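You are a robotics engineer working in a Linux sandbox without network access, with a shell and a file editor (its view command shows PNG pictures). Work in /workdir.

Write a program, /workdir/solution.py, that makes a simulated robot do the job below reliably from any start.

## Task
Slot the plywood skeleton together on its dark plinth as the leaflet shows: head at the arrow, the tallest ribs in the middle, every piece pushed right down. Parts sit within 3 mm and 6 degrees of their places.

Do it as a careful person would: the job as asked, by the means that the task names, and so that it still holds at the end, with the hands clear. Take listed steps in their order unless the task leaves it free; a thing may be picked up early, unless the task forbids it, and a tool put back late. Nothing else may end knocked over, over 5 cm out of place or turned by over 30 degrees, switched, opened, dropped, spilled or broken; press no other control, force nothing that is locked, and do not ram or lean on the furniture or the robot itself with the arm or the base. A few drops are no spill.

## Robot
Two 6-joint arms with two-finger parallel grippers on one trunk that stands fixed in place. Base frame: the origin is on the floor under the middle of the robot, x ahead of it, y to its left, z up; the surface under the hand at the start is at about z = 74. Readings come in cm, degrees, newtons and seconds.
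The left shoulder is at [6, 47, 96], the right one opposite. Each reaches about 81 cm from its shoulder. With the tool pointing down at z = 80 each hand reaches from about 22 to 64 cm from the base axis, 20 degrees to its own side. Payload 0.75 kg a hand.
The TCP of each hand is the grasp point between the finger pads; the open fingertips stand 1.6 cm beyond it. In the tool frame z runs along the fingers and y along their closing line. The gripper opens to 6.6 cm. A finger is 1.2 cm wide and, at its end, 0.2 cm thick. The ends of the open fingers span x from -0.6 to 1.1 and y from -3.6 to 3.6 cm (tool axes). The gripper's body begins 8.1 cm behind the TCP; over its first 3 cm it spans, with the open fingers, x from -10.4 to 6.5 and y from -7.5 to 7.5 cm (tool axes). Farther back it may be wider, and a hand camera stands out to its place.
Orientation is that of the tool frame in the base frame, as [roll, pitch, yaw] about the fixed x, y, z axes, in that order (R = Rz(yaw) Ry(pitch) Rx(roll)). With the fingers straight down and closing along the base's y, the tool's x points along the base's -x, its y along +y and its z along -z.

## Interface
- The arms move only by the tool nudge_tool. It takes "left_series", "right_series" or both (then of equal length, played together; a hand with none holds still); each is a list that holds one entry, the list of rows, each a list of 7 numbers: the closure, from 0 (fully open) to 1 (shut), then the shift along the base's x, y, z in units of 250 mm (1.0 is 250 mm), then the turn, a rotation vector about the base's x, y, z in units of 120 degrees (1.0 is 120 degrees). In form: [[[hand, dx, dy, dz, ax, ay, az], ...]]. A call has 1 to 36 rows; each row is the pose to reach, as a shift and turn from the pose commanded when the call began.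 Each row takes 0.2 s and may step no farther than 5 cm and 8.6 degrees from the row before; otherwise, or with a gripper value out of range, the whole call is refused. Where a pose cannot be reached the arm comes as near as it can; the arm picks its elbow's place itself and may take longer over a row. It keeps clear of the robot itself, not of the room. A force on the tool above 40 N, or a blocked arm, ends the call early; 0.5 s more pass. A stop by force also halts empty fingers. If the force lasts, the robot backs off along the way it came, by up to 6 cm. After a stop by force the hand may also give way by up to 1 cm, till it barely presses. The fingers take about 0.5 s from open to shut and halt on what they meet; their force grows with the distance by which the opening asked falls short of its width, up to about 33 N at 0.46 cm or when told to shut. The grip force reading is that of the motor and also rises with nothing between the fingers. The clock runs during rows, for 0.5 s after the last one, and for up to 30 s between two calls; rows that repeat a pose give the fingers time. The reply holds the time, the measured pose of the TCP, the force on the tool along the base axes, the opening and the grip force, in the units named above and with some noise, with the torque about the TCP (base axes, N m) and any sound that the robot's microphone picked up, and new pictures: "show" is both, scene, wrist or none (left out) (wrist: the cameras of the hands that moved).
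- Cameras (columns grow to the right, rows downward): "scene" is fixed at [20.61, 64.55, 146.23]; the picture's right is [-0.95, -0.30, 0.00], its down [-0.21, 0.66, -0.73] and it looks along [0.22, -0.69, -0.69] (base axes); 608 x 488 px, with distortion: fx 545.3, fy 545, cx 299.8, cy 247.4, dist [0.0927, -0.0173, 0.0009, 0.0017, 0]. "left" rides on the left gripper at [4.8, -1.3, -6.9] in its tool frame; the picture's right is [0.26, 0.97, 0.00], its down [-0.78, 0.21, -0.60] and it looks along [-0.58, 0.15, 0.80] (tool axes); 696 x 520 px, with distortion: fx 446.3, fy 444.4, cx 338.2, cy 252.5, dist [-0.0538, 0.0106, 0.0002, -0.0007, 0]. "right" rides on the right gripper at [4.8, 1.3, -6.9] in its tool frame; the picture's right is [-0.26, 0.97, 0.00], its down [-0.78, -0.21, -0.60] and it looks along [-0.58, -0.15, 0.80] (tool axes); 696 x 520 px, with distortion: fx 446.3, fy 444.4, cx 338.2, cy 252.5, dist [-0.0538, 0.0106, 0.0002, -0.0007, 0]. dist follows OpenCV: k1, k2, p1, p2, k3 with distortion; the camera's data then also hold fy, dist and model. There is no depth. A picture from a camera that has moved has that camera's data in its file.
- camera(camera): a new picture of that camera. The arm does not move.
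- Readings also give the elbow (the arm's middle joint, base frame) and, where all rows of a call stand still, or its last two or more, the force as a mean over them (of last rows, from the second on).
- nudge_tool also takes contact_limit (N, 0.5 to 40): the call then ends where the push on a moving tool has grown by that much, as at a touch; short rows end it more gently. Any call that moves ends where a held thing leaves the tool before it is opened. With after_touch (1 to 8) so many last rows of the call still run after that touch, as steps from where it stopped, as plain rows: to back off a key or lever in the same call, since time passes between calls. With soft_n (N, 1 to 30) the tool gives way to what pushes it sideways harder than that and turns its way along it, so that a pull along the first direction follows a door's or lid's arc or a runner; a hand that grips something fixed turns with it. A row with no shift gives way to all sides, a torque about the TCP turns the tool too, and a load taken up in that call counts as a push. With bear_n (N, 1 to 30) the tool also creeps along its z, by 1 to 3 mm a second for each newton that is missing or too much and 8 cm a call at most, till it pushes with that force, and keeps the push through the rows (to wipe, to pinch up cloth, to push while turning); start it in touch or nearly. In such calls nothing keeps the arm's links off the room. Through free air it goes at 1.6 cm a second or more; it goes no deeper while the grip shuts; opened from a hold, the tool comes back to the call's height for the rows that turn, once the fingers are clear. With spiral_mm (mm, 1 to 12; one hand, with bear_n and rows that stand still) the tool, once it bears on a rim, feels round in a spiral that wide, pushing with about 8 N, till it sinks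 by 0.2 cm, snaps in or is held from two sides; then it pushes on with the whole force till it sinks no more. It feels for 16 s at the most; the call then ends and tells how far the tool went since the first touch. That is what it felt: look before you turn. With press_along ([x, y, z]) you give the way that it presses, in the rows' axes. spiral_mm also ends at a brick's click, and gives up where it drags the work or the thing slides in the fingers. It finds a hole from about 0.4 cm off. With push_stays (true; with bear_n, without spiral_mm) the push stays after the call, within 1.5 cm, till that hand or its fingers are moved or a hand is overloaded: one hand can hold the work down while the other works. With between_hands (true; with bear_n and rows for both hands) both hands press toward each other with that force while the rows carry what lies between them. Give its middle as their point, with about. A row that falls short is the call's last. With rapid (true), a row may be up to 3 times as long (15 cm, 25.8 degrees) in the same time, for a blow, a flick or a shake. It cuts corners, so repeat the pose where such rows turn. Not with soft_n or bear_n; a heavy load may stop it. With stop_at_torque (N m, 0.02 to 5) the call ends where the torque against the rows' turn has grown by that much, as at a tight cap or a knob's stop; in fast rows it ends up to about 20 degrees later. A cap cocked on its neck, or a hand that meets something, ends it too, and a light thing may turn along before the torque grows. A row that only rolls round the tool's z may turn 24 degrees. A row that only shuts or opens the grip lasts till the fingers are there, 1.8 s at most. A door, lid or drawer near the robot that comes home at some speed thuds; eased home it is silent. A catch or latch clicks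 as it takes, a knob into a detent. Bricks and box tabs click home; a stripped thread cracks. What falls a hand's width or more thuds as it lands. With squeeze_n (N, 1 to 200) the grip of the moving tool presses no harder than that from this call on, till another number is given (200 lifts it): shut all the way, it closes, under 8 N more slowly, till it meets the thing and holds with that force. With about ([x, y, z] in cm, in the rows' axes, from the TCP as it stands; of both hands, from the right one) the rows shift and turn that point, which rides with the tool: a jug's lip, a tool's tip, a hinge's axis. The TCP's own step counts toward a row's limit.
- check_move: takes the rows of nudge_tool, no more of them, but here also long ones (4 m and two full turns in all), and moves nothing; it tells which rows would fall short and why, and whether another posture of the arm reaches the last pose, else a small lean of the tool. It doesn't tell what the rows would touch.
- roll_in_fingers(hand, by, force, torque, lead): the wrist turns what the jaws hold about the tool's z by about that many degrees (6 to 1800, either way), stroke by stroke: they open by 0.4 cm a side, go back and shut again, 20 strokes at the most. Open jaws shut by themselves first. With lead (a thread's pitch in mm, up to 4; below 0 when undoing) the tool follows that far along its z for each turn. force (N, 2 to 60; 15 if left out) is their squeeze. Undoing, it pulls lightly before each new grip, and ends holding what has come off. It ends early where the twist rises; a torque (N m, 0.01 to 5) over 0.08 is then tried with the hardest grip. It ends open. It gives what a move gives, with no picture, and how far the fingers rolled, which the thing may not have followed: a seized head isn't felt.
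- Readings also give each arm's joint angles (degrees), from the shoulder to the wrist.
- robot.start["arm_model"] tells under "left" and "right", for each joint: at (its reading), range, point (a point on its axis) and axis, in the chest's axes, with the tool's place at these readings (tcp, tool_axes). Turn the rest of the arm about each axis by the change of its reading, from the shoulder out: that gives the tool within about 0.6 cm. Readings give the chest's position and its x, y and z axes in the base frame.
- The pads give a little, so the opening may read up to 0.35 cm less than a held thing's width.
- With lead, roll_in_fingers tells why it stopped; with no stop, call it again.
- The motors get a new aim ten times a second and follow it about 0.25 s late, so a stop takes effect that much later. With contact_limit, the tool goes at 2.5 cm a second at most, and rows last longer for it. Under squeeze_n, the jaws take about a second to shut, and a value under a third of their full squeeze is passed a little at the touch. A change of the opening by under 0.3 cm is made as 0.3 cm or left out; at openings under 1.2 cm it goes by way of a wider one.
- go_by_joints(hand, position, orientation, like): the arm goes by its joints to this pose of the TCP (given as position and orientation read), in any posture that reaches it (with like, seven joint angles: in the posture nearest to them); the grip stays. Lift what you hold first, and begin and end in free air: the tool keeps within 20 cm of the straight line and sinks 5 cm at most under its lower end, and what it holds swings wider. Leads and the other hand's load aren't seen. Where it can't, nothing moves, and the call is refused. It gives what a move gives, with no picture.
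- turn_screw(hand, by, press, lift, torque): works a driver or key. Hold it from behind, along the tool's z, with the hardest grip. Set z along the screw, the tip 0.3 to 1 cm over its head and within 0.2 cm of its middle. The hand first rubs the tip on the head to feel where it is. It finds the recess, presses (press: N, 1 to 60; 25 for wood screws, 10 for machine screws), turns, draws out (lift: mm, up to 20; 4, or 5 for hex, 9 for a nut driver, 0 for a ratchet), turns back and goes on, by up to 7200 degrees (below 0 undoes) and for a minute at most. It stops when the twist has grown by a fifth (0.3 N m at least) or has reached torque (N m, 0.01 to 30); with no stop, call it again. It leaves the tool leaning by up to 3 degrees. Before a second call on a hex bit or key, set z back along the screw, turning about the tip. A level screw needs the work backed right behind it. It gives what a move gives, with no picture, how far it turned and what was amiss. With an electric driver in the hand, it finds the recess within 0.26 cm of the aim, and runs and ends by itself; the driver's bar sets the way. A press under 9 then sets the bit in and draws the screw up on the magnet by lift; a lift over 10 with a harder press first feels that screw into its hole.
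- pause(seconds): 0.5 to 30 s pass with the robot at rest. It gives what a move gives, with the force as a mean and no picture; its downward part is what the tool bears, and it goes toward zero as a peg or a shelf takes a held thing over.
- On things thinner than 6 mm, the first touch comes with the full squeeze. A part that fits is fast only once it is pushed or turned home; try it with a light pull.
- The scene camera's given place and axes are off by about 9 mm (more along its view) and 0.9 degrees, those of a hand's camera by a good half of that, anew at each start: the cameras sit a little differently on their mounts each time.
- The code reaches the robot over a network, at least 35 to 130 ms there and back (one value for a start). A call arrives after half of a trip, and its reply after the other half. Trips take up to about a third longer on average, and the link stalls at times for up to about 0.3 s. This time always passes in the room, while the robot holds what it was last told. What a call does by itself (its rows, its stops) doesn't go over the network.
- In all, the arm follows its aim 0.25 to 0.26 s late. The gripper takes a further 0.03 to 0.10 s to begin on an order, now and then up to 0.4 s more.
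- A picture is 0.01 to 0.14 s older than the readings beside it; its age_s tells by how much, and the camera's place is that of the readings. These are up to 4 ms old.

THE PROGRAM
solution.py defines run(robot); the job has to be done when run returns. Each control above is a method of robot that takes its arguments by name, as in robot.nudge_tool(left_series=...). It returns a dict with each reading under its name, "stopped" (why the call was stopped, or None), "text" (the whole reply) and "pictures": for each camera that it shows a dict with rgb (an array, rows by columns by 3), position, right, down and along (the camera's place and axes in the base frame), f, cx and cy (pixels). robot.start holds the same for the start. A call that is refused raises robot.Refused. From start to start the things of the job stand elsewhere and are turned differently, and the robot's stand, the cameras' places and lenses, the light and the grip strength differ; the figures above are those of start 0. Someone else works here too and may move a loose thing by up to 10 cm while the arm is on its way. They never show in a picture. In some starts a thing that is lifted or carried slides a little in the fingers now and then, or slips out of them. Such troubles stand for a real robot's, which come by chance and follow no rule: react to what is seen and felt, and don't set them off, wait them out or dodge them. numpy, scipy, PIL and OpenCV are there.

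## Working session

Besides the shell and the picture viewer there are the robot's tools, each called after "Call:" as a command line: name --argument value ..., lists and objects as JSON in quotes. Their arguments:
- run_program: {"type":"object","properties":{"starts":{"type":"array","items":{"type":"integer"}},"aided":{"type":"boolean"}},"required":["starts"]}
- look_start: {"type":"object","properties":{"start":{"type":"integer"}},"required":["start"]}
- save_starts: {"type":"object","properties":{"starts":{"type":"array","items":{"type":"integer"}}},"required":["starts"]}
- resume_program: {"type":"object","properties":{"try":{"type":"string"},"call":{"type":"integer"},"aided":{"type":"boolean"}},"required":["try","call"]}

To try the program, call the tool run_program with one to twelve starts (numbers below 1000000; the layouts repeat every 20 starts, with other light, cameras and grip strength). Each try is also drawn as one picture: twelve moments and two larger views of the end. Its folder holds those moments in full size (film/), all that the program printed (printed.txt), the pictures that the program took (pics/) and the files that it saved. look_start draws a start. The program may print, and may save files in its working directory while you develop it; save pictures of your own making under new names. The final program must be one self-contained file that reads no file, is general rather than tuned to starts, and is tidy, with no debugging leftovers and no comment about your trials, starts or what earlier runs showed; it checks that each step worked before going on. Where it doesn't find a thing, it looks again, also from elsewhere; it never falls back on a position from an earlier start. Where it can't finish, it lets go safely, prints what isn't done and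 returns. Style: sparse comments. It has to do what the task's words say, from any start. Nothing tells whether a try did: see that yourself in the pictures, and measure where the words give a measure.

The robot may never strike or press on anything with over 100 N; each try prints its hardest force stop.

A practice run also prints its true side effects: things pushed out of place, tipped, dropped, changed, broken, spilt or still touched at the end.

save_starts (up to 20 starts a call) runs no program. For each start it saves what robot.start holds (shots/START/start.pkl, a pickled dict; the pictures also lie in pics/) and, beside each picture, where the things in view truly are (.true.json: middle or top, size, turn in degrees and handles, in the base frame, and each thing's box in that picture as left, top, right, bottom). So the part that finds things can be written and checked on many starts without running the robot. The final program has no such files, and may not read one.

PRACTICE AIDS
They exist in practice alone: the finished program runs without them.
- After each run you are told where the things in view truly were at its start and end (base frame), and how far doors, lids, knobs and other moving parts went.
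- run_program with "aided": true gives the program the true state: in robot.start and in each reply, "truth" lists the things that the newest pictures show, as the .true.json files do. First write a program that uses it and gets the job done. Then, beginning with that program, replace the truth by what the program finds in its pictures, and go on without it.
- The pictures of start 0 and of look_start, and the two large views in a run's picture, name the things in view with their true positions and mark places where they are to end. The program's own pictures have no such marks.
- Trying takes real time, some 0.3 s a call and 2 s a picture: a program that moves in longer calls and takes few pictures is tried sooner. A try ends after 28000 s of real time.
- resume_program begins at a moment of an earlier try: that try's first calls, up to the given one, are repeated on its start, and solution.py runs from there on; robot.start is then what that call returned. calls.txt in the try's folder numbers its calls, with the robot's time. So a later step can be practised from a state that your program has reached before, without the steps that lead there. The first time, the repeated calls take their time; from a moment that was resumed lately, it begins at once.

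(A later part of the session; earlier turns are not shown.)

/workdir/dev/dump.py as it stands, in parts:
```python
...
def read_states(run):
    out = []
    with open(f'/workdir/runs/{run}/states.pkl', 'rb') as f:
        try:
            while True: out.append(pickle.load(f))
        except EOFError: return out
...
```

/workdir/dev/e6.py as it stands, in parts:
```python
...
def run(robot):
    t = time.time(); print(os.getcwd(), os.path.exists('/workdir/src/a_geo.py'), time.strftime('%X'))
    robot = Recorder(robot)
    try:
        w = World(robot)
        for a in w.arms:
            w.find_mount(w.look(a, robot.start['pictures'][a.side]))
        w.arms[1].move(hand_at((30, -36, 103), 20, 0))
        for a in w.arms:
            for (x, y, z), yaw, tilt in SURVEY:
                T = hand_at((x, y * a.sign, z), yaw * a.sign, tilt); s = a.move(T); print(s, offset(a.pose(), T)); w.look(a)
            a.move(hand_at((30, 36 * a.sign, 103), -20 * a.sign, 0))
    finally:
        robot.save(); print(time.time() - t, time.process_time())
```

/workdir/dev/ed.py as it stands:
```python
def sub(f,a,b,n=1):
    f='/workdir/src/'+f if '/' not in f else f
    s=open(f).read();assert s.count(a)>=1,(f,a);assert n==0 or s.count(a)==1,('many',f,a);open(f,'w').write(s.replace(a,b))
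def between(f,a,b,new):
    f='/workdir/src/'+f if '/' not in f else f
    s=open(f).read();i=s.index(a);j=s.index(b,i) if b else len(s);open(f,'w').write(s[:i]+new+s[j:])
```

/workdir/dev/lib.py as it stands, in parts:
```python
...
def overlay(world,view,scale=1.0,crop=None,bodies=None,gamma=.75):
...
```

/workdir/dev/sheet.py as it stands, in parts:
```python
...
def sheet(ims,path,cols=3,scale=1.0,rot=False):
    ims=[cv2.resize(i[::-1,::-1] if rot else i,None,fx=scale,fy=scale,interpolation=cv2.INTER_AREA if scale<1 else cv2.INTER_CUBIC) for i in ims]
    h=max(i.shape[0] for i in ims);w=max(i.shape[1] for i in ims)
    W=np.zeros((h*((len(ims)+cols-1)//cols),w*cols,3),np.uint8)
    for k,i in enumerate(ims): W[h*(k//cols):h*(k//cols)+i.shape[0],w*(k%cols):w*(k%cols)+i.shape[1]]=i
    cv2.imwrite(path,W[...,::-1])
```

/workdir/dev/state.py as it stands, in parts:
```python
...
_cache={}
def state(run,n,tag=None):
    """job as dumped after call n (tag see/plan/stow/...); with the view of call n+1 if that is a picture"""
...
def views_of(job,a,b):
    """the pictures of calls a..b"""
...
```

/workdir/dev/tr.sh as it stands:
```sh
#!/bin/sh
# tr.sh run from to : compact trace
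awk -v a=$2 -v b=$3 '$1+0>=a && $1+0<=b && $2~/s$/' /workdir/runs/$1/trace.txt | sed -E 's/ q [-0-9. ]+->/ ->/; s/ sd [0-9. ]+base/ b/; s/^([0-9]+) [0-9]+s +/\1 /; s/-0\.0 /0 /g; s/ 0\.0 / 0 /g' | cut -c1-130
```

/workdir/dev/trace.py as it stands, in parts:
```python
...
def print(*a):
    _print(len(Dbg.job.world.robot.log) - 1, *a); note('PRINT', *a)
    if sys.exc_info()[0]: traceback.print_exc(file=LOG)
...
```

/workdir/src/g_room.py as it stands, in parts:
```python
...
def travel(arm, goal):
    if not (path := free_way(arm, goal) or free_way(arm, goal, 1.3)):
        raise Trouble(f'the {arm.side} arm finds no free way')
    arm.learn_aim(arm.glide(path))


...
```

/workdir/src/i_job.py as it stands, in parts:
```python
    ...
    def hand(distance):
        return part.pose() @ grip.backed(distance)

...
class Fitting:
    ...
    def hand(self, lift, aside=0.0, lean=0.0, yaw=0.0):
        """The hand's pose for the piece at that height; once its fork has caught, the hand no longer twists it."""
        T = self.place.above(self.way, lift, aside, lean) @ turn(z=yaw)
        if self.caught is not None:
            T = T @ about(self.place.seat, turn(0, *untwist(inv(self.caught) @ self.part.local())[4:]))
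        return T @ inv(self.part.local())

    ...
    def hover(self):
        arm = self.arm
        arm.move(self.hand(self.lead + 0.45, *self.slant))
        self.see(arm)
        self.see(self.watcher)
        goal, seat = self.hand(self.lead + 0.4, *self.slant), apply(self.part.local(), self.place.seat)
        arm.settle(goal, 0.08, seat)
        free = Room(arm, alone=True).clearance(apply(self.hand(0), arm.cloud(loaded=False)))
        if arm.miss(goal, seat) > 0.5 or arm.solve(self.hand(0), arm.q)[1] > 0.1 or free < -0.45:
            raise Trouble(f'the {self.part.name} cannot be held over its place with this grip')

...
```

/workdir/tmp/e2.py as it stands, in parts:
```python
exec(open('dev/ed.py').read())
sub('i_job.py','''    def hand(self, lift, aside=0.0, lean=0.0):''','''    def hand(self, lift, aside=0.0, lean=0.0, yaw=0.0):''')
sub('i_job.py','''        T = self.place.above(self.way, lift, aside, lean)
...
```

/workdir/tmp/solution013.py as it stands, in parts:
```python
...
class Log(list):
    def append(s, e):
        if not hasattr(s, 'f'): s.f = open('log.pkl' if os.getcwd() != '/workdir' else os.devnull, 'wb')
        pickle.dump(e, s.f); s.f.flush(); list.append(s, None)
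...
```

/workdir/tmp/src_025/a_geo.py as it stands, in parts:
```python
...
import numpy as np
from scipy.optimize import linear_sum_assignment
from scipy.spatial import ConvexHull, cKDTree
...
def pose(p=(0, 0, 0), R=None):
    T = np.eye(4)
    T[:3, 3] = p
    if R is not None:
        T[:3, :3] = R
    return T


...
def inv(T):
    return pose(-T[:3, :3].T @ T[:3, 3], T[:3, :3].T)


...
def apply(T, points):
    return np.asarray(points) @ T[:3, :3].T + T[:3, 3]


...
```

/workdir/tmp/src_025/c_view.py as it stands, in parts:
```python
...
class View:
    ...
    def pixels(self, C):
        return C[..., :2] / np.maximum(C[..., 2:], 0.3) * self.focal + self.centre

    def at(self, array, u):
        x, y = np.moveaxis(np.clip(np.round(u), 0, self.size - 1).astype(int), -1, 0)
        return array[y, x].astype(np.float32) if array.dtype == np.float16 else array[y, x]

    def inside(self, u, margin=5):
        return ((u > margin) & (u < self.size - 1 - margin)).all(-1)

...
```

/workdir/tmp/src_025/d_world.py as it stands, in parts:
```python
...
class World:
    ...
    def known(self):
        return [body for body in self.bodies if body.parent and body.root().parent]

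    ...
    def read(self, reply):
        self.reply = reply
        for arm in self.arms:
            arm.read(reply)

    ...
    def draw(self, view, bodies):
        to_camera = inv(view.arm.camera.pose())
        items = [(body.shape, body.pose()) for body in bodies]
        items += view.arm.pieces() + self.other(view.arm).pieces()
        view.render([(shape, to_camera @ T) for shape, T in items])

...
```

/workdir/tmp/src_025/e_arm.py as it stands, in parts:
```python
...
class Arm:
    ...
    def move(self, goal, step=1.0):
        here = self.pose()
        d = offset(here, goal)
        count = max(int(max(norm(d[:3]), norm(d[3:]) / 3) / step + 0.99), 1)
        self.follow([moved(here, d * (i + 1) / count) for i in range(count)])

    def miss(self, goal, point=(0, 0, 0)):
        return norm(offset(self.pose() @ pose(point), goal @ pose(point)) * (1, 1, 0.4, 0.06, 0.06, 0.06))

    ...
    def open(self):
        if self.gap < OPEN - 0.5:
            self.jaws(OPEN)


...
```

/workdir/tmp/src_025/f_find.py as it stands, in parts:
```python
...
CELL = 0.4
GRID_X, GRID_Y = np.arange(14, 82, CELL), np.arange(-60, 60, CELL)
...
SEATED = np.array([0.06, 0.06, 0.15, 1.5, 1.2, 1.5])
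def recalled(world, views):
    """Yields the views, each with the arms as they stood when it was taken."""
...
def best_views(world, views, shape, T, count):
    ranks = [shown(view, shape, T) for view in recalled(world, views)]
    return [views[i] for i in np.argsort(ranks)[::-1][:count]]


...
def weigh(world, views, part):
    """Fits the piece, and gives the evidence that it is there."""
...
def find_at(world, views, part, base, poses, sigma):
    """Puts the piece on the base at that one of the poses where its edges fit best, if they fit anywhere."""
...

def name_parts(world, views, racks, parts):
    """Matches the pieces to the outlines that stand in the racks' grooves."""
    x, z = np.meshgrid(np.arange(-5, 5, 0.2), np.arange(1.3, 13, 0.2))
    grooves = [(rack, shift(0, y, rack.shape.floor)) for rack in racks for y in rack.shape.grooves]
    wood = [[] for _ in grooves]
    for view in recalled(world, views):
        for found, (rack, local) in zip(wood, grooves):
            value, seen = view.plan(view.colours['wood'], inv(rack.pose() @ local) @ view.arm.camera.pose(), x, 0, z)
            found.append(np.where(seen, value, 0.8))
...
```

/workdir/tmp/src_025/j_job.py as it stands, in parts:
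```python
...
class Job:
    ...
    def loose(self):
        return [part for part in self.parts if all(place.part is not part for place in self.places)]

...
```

View /workdir/runs/030_start75/film.png

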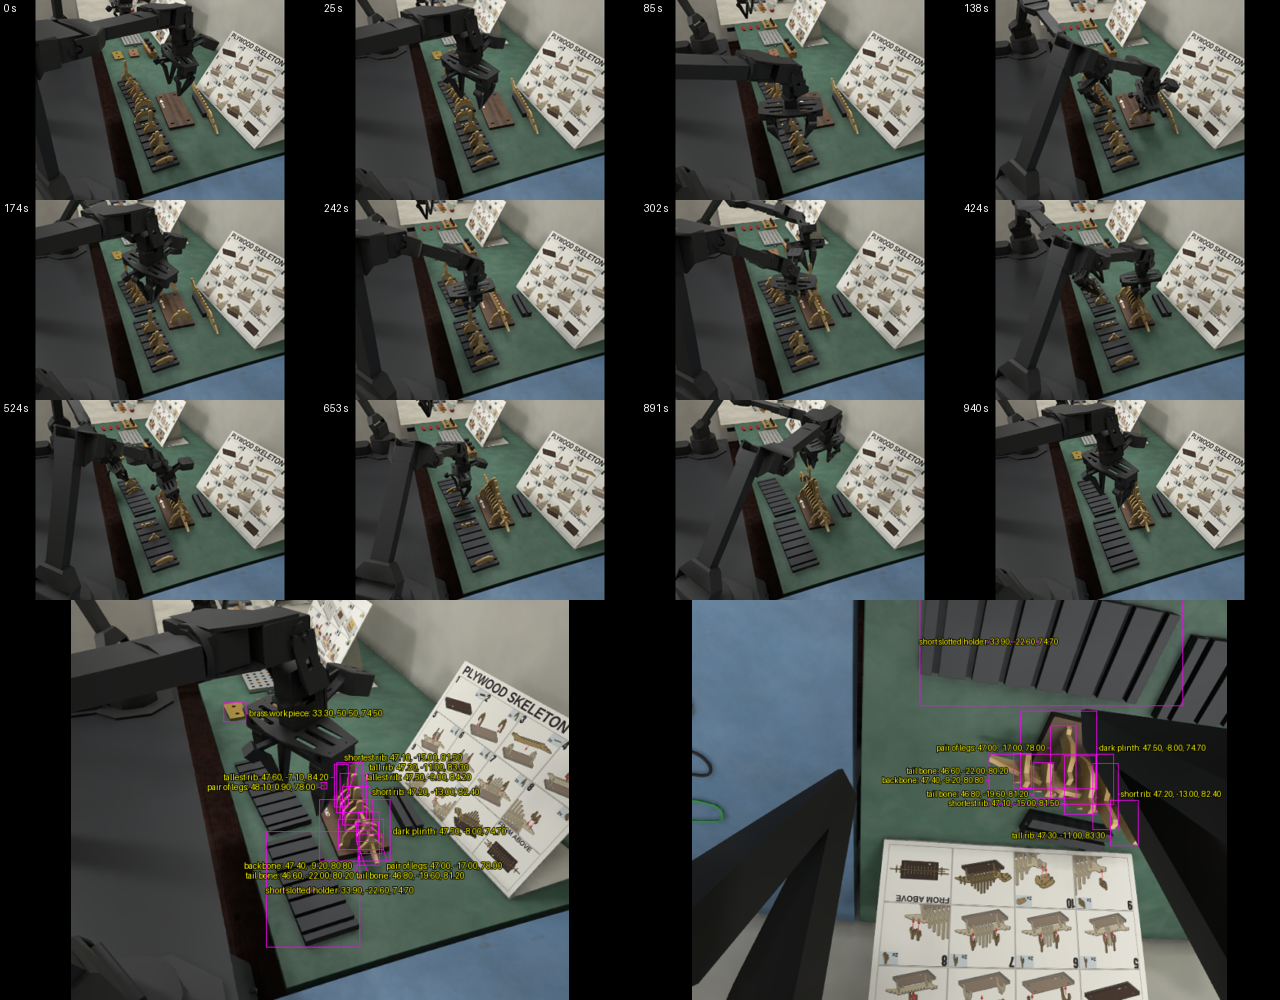

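```bash
cd /workdir && dev/tr.sh 030_start71 228 260 | cut -c1-190; echo; dev/tr.sh 030_start72 196 275 | cut -c1-190; cat dev/raw.py; python dev/raw.py 030_start71 248 258;  python dev/raw.py 030_start72 210 226
```

```text
228 see r 98--99--9 err -0.4 -1.1 41.3 |0.0 -0.3 0.2 b 48.90 -12.11 -82.1
229 see l 989988898 err -0.3 -0.9 41.0 |-0.1 -0.2 0.2 b 48.89 -12.11 -82.1
230 mv1 lag -0.5 -0.1 -1.2 -> -0.5 -0.1 31.3 |0 -0.2 0.2
231 see r 98--889-8 err -0.6 -0.2 31.0 |0.1 -0.2 0.2 b 48.90 -12.11 -82.1
232 see l 989989997 err -0.7 0 30.5 |-0.1 -0.2 0.2 b 48.90 -12.11 -82.1
233 mv1 lag 0 -0.8 -0.6 -> -0.2 -0.9 31.5 |0 0.2 -0.1
234 mv1 lag 1.5 -0.1 -0.8 -> 1.6 -0.2 31.2 |0.2 -0.2 -0.0
235 mv1 lag 0.5 0 -0.7 -> 0.6 -0.1 31.3 |0.1 -0.2 -0.0
236 mv5 lag -0.4 -0.8 -0.4 -> -0.3 -0.7 17.1 |0.0 -0.4 -0.1
237 see l 989989998 err 0.3 -0.4 17.8 |0.1 -0.4 -0.2 b 48.89 -12.07 -82.1
238 mv6 lag 0.3 -0.8 0.2 -> 0.4 -0.6 1.2 |0.1 -0.4 -0.3
239 see l -88989998 err 0 -0.2 1.5 |0.2 -0.3 -0.4 b 48.91 -12.10 -82.0
240 mv2 lag 0 0.6 3.1 -> 0.2 0.8 0.1 |0.3 -0.1 0.2
243 see l -88989899 err 0.3 -0.2 -0.1 |-0.1 -0.3 0.5 b 48.89 -12.03 -82.0
243 PICK short rib R w1.4(0.0,6.4)t5 c1.1
247 see r 8-8999
252 gap 1.33 -0.5 0 0.5 |0 -0.1 -0.0
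252 PUT plinth -5.0 0.0
253 mv13 lag 1.3 0.5 2.6 -> -30.0 -20.9 125.8 |0.1 -0.2 0.1
254 vantage yaw -32 dip 28 dist 29 of 10
255 see r 999--8-9-9 err -29.7 -20.1 129.4 |0.9 -0.5 0.1 b 48.89 -12.10 -82.1
256 see l 9889999988 err -29.6 -19.9 129.3 |0.8 -0.5 0.2 b 48.88 -12.11 -82.1
257 PRINT Trouble: the right arm was stopped in row 13 (right hand): the held thing left the tool; the commanded pose is now the m
257 STOW
258 PRINT Trouble while putting back: the short rib slipped out of the fingers.
258 STOCK

196 see r 9999-9
201 gap 1.29 -1.0 0 -0.9 |0.0 -0.1 0.0
201 PUT plinth 3.0 0.0
203 mv16 lag -1.8 -0.8 -5.2 -> -2.2 -0.9 37.9 |-0.6 0.7 -0.0
205 vantage yaw -33 dip 28 dist 29 of 18
206 see r 979--998 err -1.4 0.5 37.6 |-0.7 0.4 0.5 b 41.95 0.96 -82.6
207 see l 99999898 err -1.3 0.7 37.5 |-0.9 0.4 0.5 b 41.95 0.97 -82.6
208 mv1 lag 0.4 -0.5 -1.7 -> 0.3 -0.7 30.8 |-0.2 0.1 0.1
209 see r 97--9898 err 0.3 -0.5 30.9 |-0.1 0.1 0.1 b 41.95 0.96 -82.6
210 see l 99999899 err 0.4 -0.5 31.1 |-0.1 0.1 0 b 41.95 0.95 -82.6
211 mv5 lag 0.2 0.4 -1.2 -> 0.2 0.3 16.3 |-0.1 0 -0.1
212 see l 99999898 err -0.1 0.2 15.9 |-0.2 0 -0.3 b 41.97 0.95 -82.7
213 mv5 lag 0.3 0.9 -0.9 -> 0.3 0.7 0.1 |0 0.2 -0.1
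214 see l 98999999 err 0.2 0.2 0.1 |-0.3 0 -0.1 b 41.98 0.96 -82.6
215 mv2 lag 0 0.6 2.9 -> 0.2 0.6 -0.1 |0.1 -0.2 -0.1
218 see l 99999898 err 0.1 0.2 0.2 |-0.2 -0.2 -0.5 b 41.99 0.95 -82.6
218 PICK short rib L w1.4(0.0,6.4)t10 c0.2
220 see l 99---8
225 PRINT Trouble: the left arm was stopped in row 7 (left hand): the held thing left the tool; the commanded pose is now the meas
225 STOW
226 PRINT Trouble while putting back: the short rib slipped out of the fingers.
226 STOCK
250 CHECK faults [] worst 0.6 0.4 0.1 |0.3 0.2 0.4 at [6 6 5 2 3 6]
250 find_at short rib False
250 find_at short rib False
267 names views 18 margin [188 188 209] least [132 181 188]
267 racks ['DCs+Dt', 'ntCs+'] [np.float64(0.9772727272727273), np.float64(0.9705882352941176)]
267 STOW
267 PICK short rib L w1.4(0.0,6.4)t10 c0.2
269 see l 99---9
274 gap 1.29 -0.4 0 0.8 |0.0 0.1 -0.0
274 PUT plinth -5.0 0.0
275 mv11 lag 0.1 -0.8 -1.0 -> 0.2 -0.8 42.1 |-0.1 -0.2 -0.1
import pickle,sys
import numpy as np
exec(open('/workdir/dev/rec.py').read());L=read_log('/workdir/runs/%s/log.pkl'%sys.argv[1])
for i in range(int(sys.argv[2]),min(int(sys.argv[3])+1,len(L))):
    n,k,r=L[i]
    if n!='nudge_tool':continue
    s='left' if 'left_series' in k else 'right';rows=k[s+'_series'][0]
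    print(i,r['time_s'],s[0],len(rows),'c%.2f'%rows[-1][0],r[s+'_position'],'F',r[s+'_contact_force'],'gap',r[s+'_finger_gap'],r[s+'_grasp_force'],(r['stopped'] or '')[:60],[l for l in r['text'].split('\n') if 'sound' in l or 'heard' in l])
248 464.6 r 2 c0.59 [32.66, 4.48, 86.76] F [-8.3, -17.1, -0.2] gap 2.75 0.0  []
249 466.0 r 4 c0.59 [32.9, 4.8, 85.4] F [-10.0, -19.9, -0.3] gap 2.75 0.0  []
250 467.8 r 6 c0.59 [32.91, 4.9, 82.83] F [2.5, 4.6, 4.8] gap 2.75 0.1  []
251 469.0 r 2 c1.00 [32.87, 4.9, 82.8] F [-0.1, -0.4, 5.1] gap 1.33 22.2  []
252 471.2 r 8 c1.00 [32.82, 4.78, 85.87] F [1.6, 2.0, -7.5] gap 1.33 22.1  []
253 474.8 r 15 c1.00 [44.85, -9.85, 98.75] F [-3.2, -2.3, -7.3] gap 1.33 22.0  []
254 480.6 l 20 c0.00 [35.08, 1.76, 91.58] F [1.4, -2.6, 5.1] gap 6.6 0.1  []
257 484.8 r 13 c1.00 [47.27, -7.39, 89.62] F [15.7, 13.6, 0.6] gap 0.0 17.0 stopped in row 13 (right hand): the held thing left the tool []
258 485.8 r 2 c1.00 [47.25, -7.39, 89.62] F [13.9, 13.0, 0.9] gap 0.0 17.0  []
211 383.2 r 6 c1.00 [42.66, -3.04, 88.4] F [1.6, 0.3, 4.0] gap 1.29 33.2  []
213 385.4 r 6 c1.00 [42.71, -2.99, 86.82] F [1.9, 2.3, 5.8] gap 1.29 33.0  []
215 386.9 r 3 c1.00 [42.69, -2.98, 86.8] F [14.1, 14.6, -0.4] gap 1.29 33.3  []
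216 387.9 r 2 c0.69 [42.66, -3.02, 86.7] F [-2.9, -2.2, -2.8] gap 2.11 0.1  []
217 389.9 r 7 c0.69 [42.69, -3.07, 89.56] F [1.5, 0.4, -7.3] gap 2.11 0.0  []
219 395.1 l 20 c0.00 [28.32, 11.21, 86.73] F [0.5, -3.2, 5.6] gap 6.56 0.1  []
221 396.7 l 2 c0.59 [28.32, 11.3, 86.56] F [1.1, -2.5, 3.3] gap 2.75 0.1  []
222 397.8 l 3 c0.59 [28.24, 11.19, 85.2] F [2.6, -2.7, 5.1] gap 2.75 0.2  []
223 399.6 l 6 c0.59 [28.26, 11.25, 82.76] F [1.1, -3.1, 5.0] gap 2.75 0.1  []
224 400.7 l 2 c1.00 [28.26, 11.25, 82.72] F [0.6, -2.1, 7.8] gap 1.29 33.2  []
225 403.1 l 8 c1.00 [28.27, 11.26, 85.75] F [-2.5, 4.7, -1.2] gap 0.0 25.5 stopped in row 7 (left hand): the held thing left the tool;  []
226 404.1 l 2 c1.00 [28.27, 11.25, 85.76] F [-3.8, 4.1, -1.2] gap 0.0 26.0  []
```

```bash
cd /workdir && cat dev/slides.py; python dev/slides.py '025*'; python dev/slides.py '026*'; python dev/slides.py '030*'
```

```text
import sys,re,glob,numpy as np
def vec(s): return np.array([float(x) for x in s.replace('|',' ').split()[:6]])
for pat in sys.argv[1:]:
  for f in sorted(glob.glob(f'/workdir/runs/{pat}/trace.txt')):
    out=[];last=None;n=0
    for l in open(f):
        if 'PICK' in l: what=' '.join(l.split()[3:-1]);last=None;n+=1;k=0
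        if '->' in l and ' mv' in l: last=vec(l.split('->')[1])
        elif ' see ' in l and ' err ' in l and last is not None:
            v=vec(l.split(' err ')[1].split(' s')[0]);d=v-last;k+=1
            if (abs(d[:3]).max()>(5 if k<=2 else 2.5) or abs(d[3:]).max()>3.5) and last[2]>(12 if 'legs' in what else 25): out.append(f'#{n} {what} @{l.split()[0]} k{k} {np.round(d,0).astype(int)}')
            last=v
    print(f.split('/')[-2],n,'; '.join(out))
025_start47 19 
025_start48 19 #2 pair of legs R w0.6(0.0,4.2)t15 @92 k7 [ 2  3  6  1 -1  0]
025_start49 18 
025_start51 20 
025_start52 21 #19 skull half L w0.6(-1.3,2.0)t0 @586 k1 [-2 -2 -6 -1  1  0]
025_start59 19 #1 pair of legs R w0.6(0.0,4.2)t0 @62 k7 [ 3  3  4  2 -1  1]
025_start61 19 #2 pair of legs R w0.6(0.0,4.2)t20 @86 k7 [2 2 5 1 0 0]; #19 skull half R w0.6(-2.9,1.9)t35 @601 k7 [ 0  0  5  0 -1  1]; #19 skull half R w0.6(-2.9,1.9)t35 @636 k18 [ 0  3  8  0 -1 -1]
026_start62 19 
026_start63 18 #2 pair of legs R w0.6(0.0,4.2)t5 @90 k7 [1 2 4 1 0 0]; #2 pair of legs R w0.6(0.0,4.2)t5 @103 k13 [1 2 3 1 0 0]
026_start64 19 #16 neck crosspiece L w0.6(-1.5,1.2)t5 @491 k1 [ 0  1 -5  0  4  0]
026_start65 20 
026_start66 20 #10 shortest rib L w0.6(-1.5,3.6)t25 @272 k1 [-2 -1  0  0  4  0]; #10 shortest rib L w0.6(-1.5,3.6)t25 @292 k7 [-1 -5  9 -1 -2 -2]; #12 shortest rib R w0.6(-1.5,3.6)t25 @355 k1 [-1 -1 -4  0  4  0]
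026_start67 20 #2 pair of legs L w0.6(0.0,4.2)t20 @97 k7 [ 1 -2  4 -1  0  0]; #2 pair of legs L w0.6(0.0,4.2)t20 @114 k13 [ 1 -3  4 -1  0  0]; #2 pair of legs L w0.6(0.0,4.2)t20 @150 k27 [ 1 -2  5 -1  0  0]
026_start68 19 #9 short rib R w1.4(0.0,6.4)t20 @261 k4 [ 0  0 -3  0  1  0]
030_start69 19 
030_start70 7 #7 tall rib R w1.4(0.0,7.1)t15 @205 k4 [ -1 -11   2 -17   1   0]
030_start71 9 
030_start72 21 #11 short rib R w1.4(0.0,6.4)t15 @310 k1 [ 0  1 -6  0  0  0]
030_start73 18 #2 pair of legs R w0.6(0.0,4.2)t20 @90 k7 [0 3 3 1 0 0]
030_start74 20 
030_start75 19 
```

```bash
cd /workdir && cat > tmp/e3.py <<'EOF'
exec(open('dev/ed.py').read())
sub('i_job.py','''        arm = self.arm
        arm.move(self.hand(self.lead + 0.45, *self.slant))
''','''        arm = self.arm
        if arm.miss(above := self.hand(self.lead + 1.2, *self.slant)) > 1.4:
            travel(arm, above)
        arm.move(self.hand(self.lead + 0.45, *self.slant))
''')
sub('a_geo.py','from scipy.optimize','from scipy.ndimage import map_coordinates\nfrom scipy.optimize')
sub('f_find.py','''def name_parts(''','''def stray_wood(world, views):
    """For each cell of the space over the table: toward 1 if it shows wood that nothing known explains, -1 if empty."""
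    cells = np.stack(np.meshgrid(GRID_X, GRID_Y, np.arange(0, 18, CELL), indexing='ij'), -1)
    scene, full, empty = world.known(), *np.zeros((2, *cells.shape[:3]))
    explains = np.array([body.shape.colour in ('wood', 'white') for body in scene] + [False] * 7, np.uint8)
    for view in recalled(world, views):
        world.draw(view, scene)
        fresh = 1 - cv2.dilate(explains[view.item], np.ones((7, 7)))
        to_camera = inv(view.arm.camera.pose()) @ world.table.pose()
        for i, slab in enumerate(cells):
            C = apply(to_camera, slab)
            u = view.pixels(C)
            shows = view.inside(u) & view.at(view.free, u) & (C[..., 2] > 3) & (view.at(view.near, u) * (C[..., 2] - 0.4) < 1)
            wood = view.at(view.colours['wood'], u)
            full[i] += shows * wood * view.at(fresh, u)
            empty[i] += shows * (1 - wood) * 2
    return (full - empty) / (full + empty + 1)


def stray_poses(wood, shape):
    """The poses on the table at which the piece lies best within those cells."""
    random, corner = np.random.default_rng(0), np.array([GRID_X[0], GRID_Y[0], 0])
    spots = random.uniform(shape.outline.min(0), shape.outline.max(0), (1000, 2))
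    spots = [(x, 0, z) for x, z in spots if cv2.pointPolygonTest(np.float32(shape.outline), (x, z), True) > 0.1][:80]
    middle = np.mean(spots, 0)
    spots, cells = spots - middle, np.argwhere(wood > 0.3) * CELL + corner

    def score(R, t):
        P = spots @ np.swapaxes(R, -1, -2) + t[..., None, :]
        return map_coordinates(wood, np.moveaxis(P - corner, -1, 0) / CELL, order=1, cval=-1).mean(-1)

    if not len(cells):
        return []
    tilts = np.where(random.random(30000) < 0.6, random.choice((90, -90), 30000), random.uniform(-180, 180, 30000))
    R = Rotation.from_euler('yxz', np.c_[random.uniform(0, 360, 30000), tilts, random.uniform(0, 360, 30000)], True).as_matrix()
    t = random.choice(cells, len(R)) - np.einsum('nij,nj->ni', R, random.choice(spots, len(R)))
    best = np.argsort(-score(R, t))[:60]
    R, t = R[best], t[best]
    for width in np.geomspace(0.5, 0.04, 16):
        steps = random.standard_normal((2, 60, 80, 3)) * width * (np.arange(80) > 0)[:, None]
        turns = Rotation.from_rotvec(steps[0].reshape(-1, 3) / spots.std() / 3).as_matrix().reshape(60, 80, 3, 3)
        R, t = turns @ R[:, None], t[:, None] + steps[1]
        best = range(60), score(R, t).argmax(1)
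        R, t = R[best], t[best]
    poses = []
    for i in np.argsort(-score(R, t)):
        T = pose(t[i], R[i]) @ pose(-middle)
        if all(cKDTree(apply(other, shape.points)).query(apply(T, shape.points))[0].max() > 0.8 for other in poses):
            poses.append(T)
    return poses[:8]


def name_parts(''')
EOF
python tmp/e3.py && cat > dev/strays.py <<'EOF'
exec(open('/workdir/dev/state.py').read())
ims=[]
for arg in sys.argv[1:]:
    run,n=arg.split(':');n=int(n)
    S=read_states(run);nm=[s['n'] for s in S if s['tag']=='name' and s['n']>n][0];st=[s['n'] for s in S if s['tag']=='stock' and s['n']<nm][-1]
    job,_=state(run,nm,'name');w=job.world;views=views_of(job,st+1,nm)
    racked=[p for p in job.loose() if not p.parent and p is not job.spine]
    name_parts(w,views,job.racks,racked)
    for part in job.loose():
        if part.parent: continue
        t0=time.time();wood=stray_wood(w,views);t1=time.time();poses=stray_poses(wood,part.shape);t2=time.time()
        print(run,part.name,len(views),'cells',(wood>.3).sum(),'t %.1f %.1f'%(t1-t0,t2-t1))
        poses=[w.table.pose()@T for T in poses];mid=np.array([0,0,part.shape.height/2])
        for T in poses[:4]: print('   ',apply(T,mid),T[:3,1],T[:3,2])
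        ok=find_at(w,views,part,job.plinth,poses,SEATED*(4,4,2,3,3,3));print('  found',ok,'%.1f'%(time.time()-t2))
        if ok:
            T=part.pose();bv=best_views(w,views,part.shape,T,6);print('  =>',apply(T,mid),T[:3,1],T[:3,2],'vote',weigh(w,bv,part))
            for v in recalled(w,bv[:3]):
                im=overlay(w,v);u=v.size-1-v.pixels(apply(inv(v.arm.camera.pose())@T,mid));x,y=np.clip(u-150,0,v.size-300).astype(int);ims.append(im[y:y+300,x:x+300])
    _cache.clear()
sheet(ims,'/workdir/tmp/a.png',6,.8)
EOF
python dev/strays.py 030_start71:257 030_start70:230 025_start61:678 023_start20:633 023_start21:526 024_start28:630
```

```text
030_start71 short rib 17 cells 14381 t 3.5 0.6
    [53.61 40.17 74.96] [0.42 0.25 0.88] [-0.21  0.96 -0.17]
    [53.73 40.92 74.31] [0.06 0.08 1.  ] [-0.39  0.92 -0.05]
    [54.49 40.39 74.4 ] [-0.07 -0.03 -1.  ] [ 0.   -1.    0.03]
    [53.83 39.97 74.47] [-0.04 -0.09 -1.  ] [-0.35 -0.93  0.1 ]
  found False 6.7
030_start70 tallest rib 17 cells 11422 t 3.7 0.6
    [52.74 42.06 75.22] [0.63 0.17 0.76] [-0.11  0.99 -0.13]
    [52.02 42.15 76.01] [-0.87 -0.13 -0.47] [-0.11  0.99 -0.06]
    [52.14 42.71 75.67] [ 0.97 -0.04  0.22] [ 0.09  0.97 -0.22]
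    [52.49 42.43 75.54] [-0.64 -0.14 -0.75] [-0.17  0.98 -0.04]
  found True 7.6
  => [52.21 42.37 76.7 ] [-0.69 -0.   -0.72] [-0.06  1.    0.05] vote 67
025_start61 skull half 17 cells 10468 t 3.4 0.5
    [29.89 47.46 75.33] [-0.31 -0.29 -0.9 ] [ 0.95  0.01 -0.32]
    [29.61 47.48 75.32] [-0.14 -0.17 -0.97] [ 0.95 -0.3  -0.09]
    [28.93 47.66 75.45] [-0.08 -0.23 -0.97] [ 0.86 -0.5   0.04]
    [29.49 49.12 74.84] [-0.18  0.3   0.94] [ 0.73 -0.59  0.33]
  found False 6.3
023_start20 skull half 18 cells 9461 t 3.8 0.5
    [34.82 47.5  74.97] [-0.19 -0.22 -0.96] [ 0.98  0.04 -0.2 ]
    [34.86 47.83 74.84] [-0.23 -0.27 -0.94] [ 0.88  0.35 -0.31]
    [34.73 48.15 74.83] [-0.16 -0.3  -0.94] [ 0.78  0.54 -0.31]
    [34.66 48.73 74.69] [0.13 0.27 0.95] [ 0.77 -0.64  0.08]
  found False 6.7Traceback (most recent call last):
  File "/workdir/dev/strays.py", line 5, in <module>
    S=read_states(run);nm=[s['n'] for s in S if s['tag']=='name' and s['n']>n][0];st=[s['n'] for s in S if s['tag']=='stock' and s['n']<nm][-1]
                          ~~~~~~~~~~~~~~~~~~~~~~~~~~~~~~~~~~~~~~~~~~~~~~~~~~~~^^^
IndexError: list index out of range
```

```bash
cd /workdir && ls && wc -l src/*.py
```

```text
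__pycache__
dev
pics
runs
shots
solution.py
src
start0
tmp
   96 src/a_geo.py
  192 src/b_shapes.py
  169 src/c_view.py
  197 src/d_world.py
  229 src/e_arm.py
  313 src/f_find.py
  213 src/g_room.py
  171 src/h_plan.py
  228 src/i_job.py
  173 src/j_job.py
 1981 total
```

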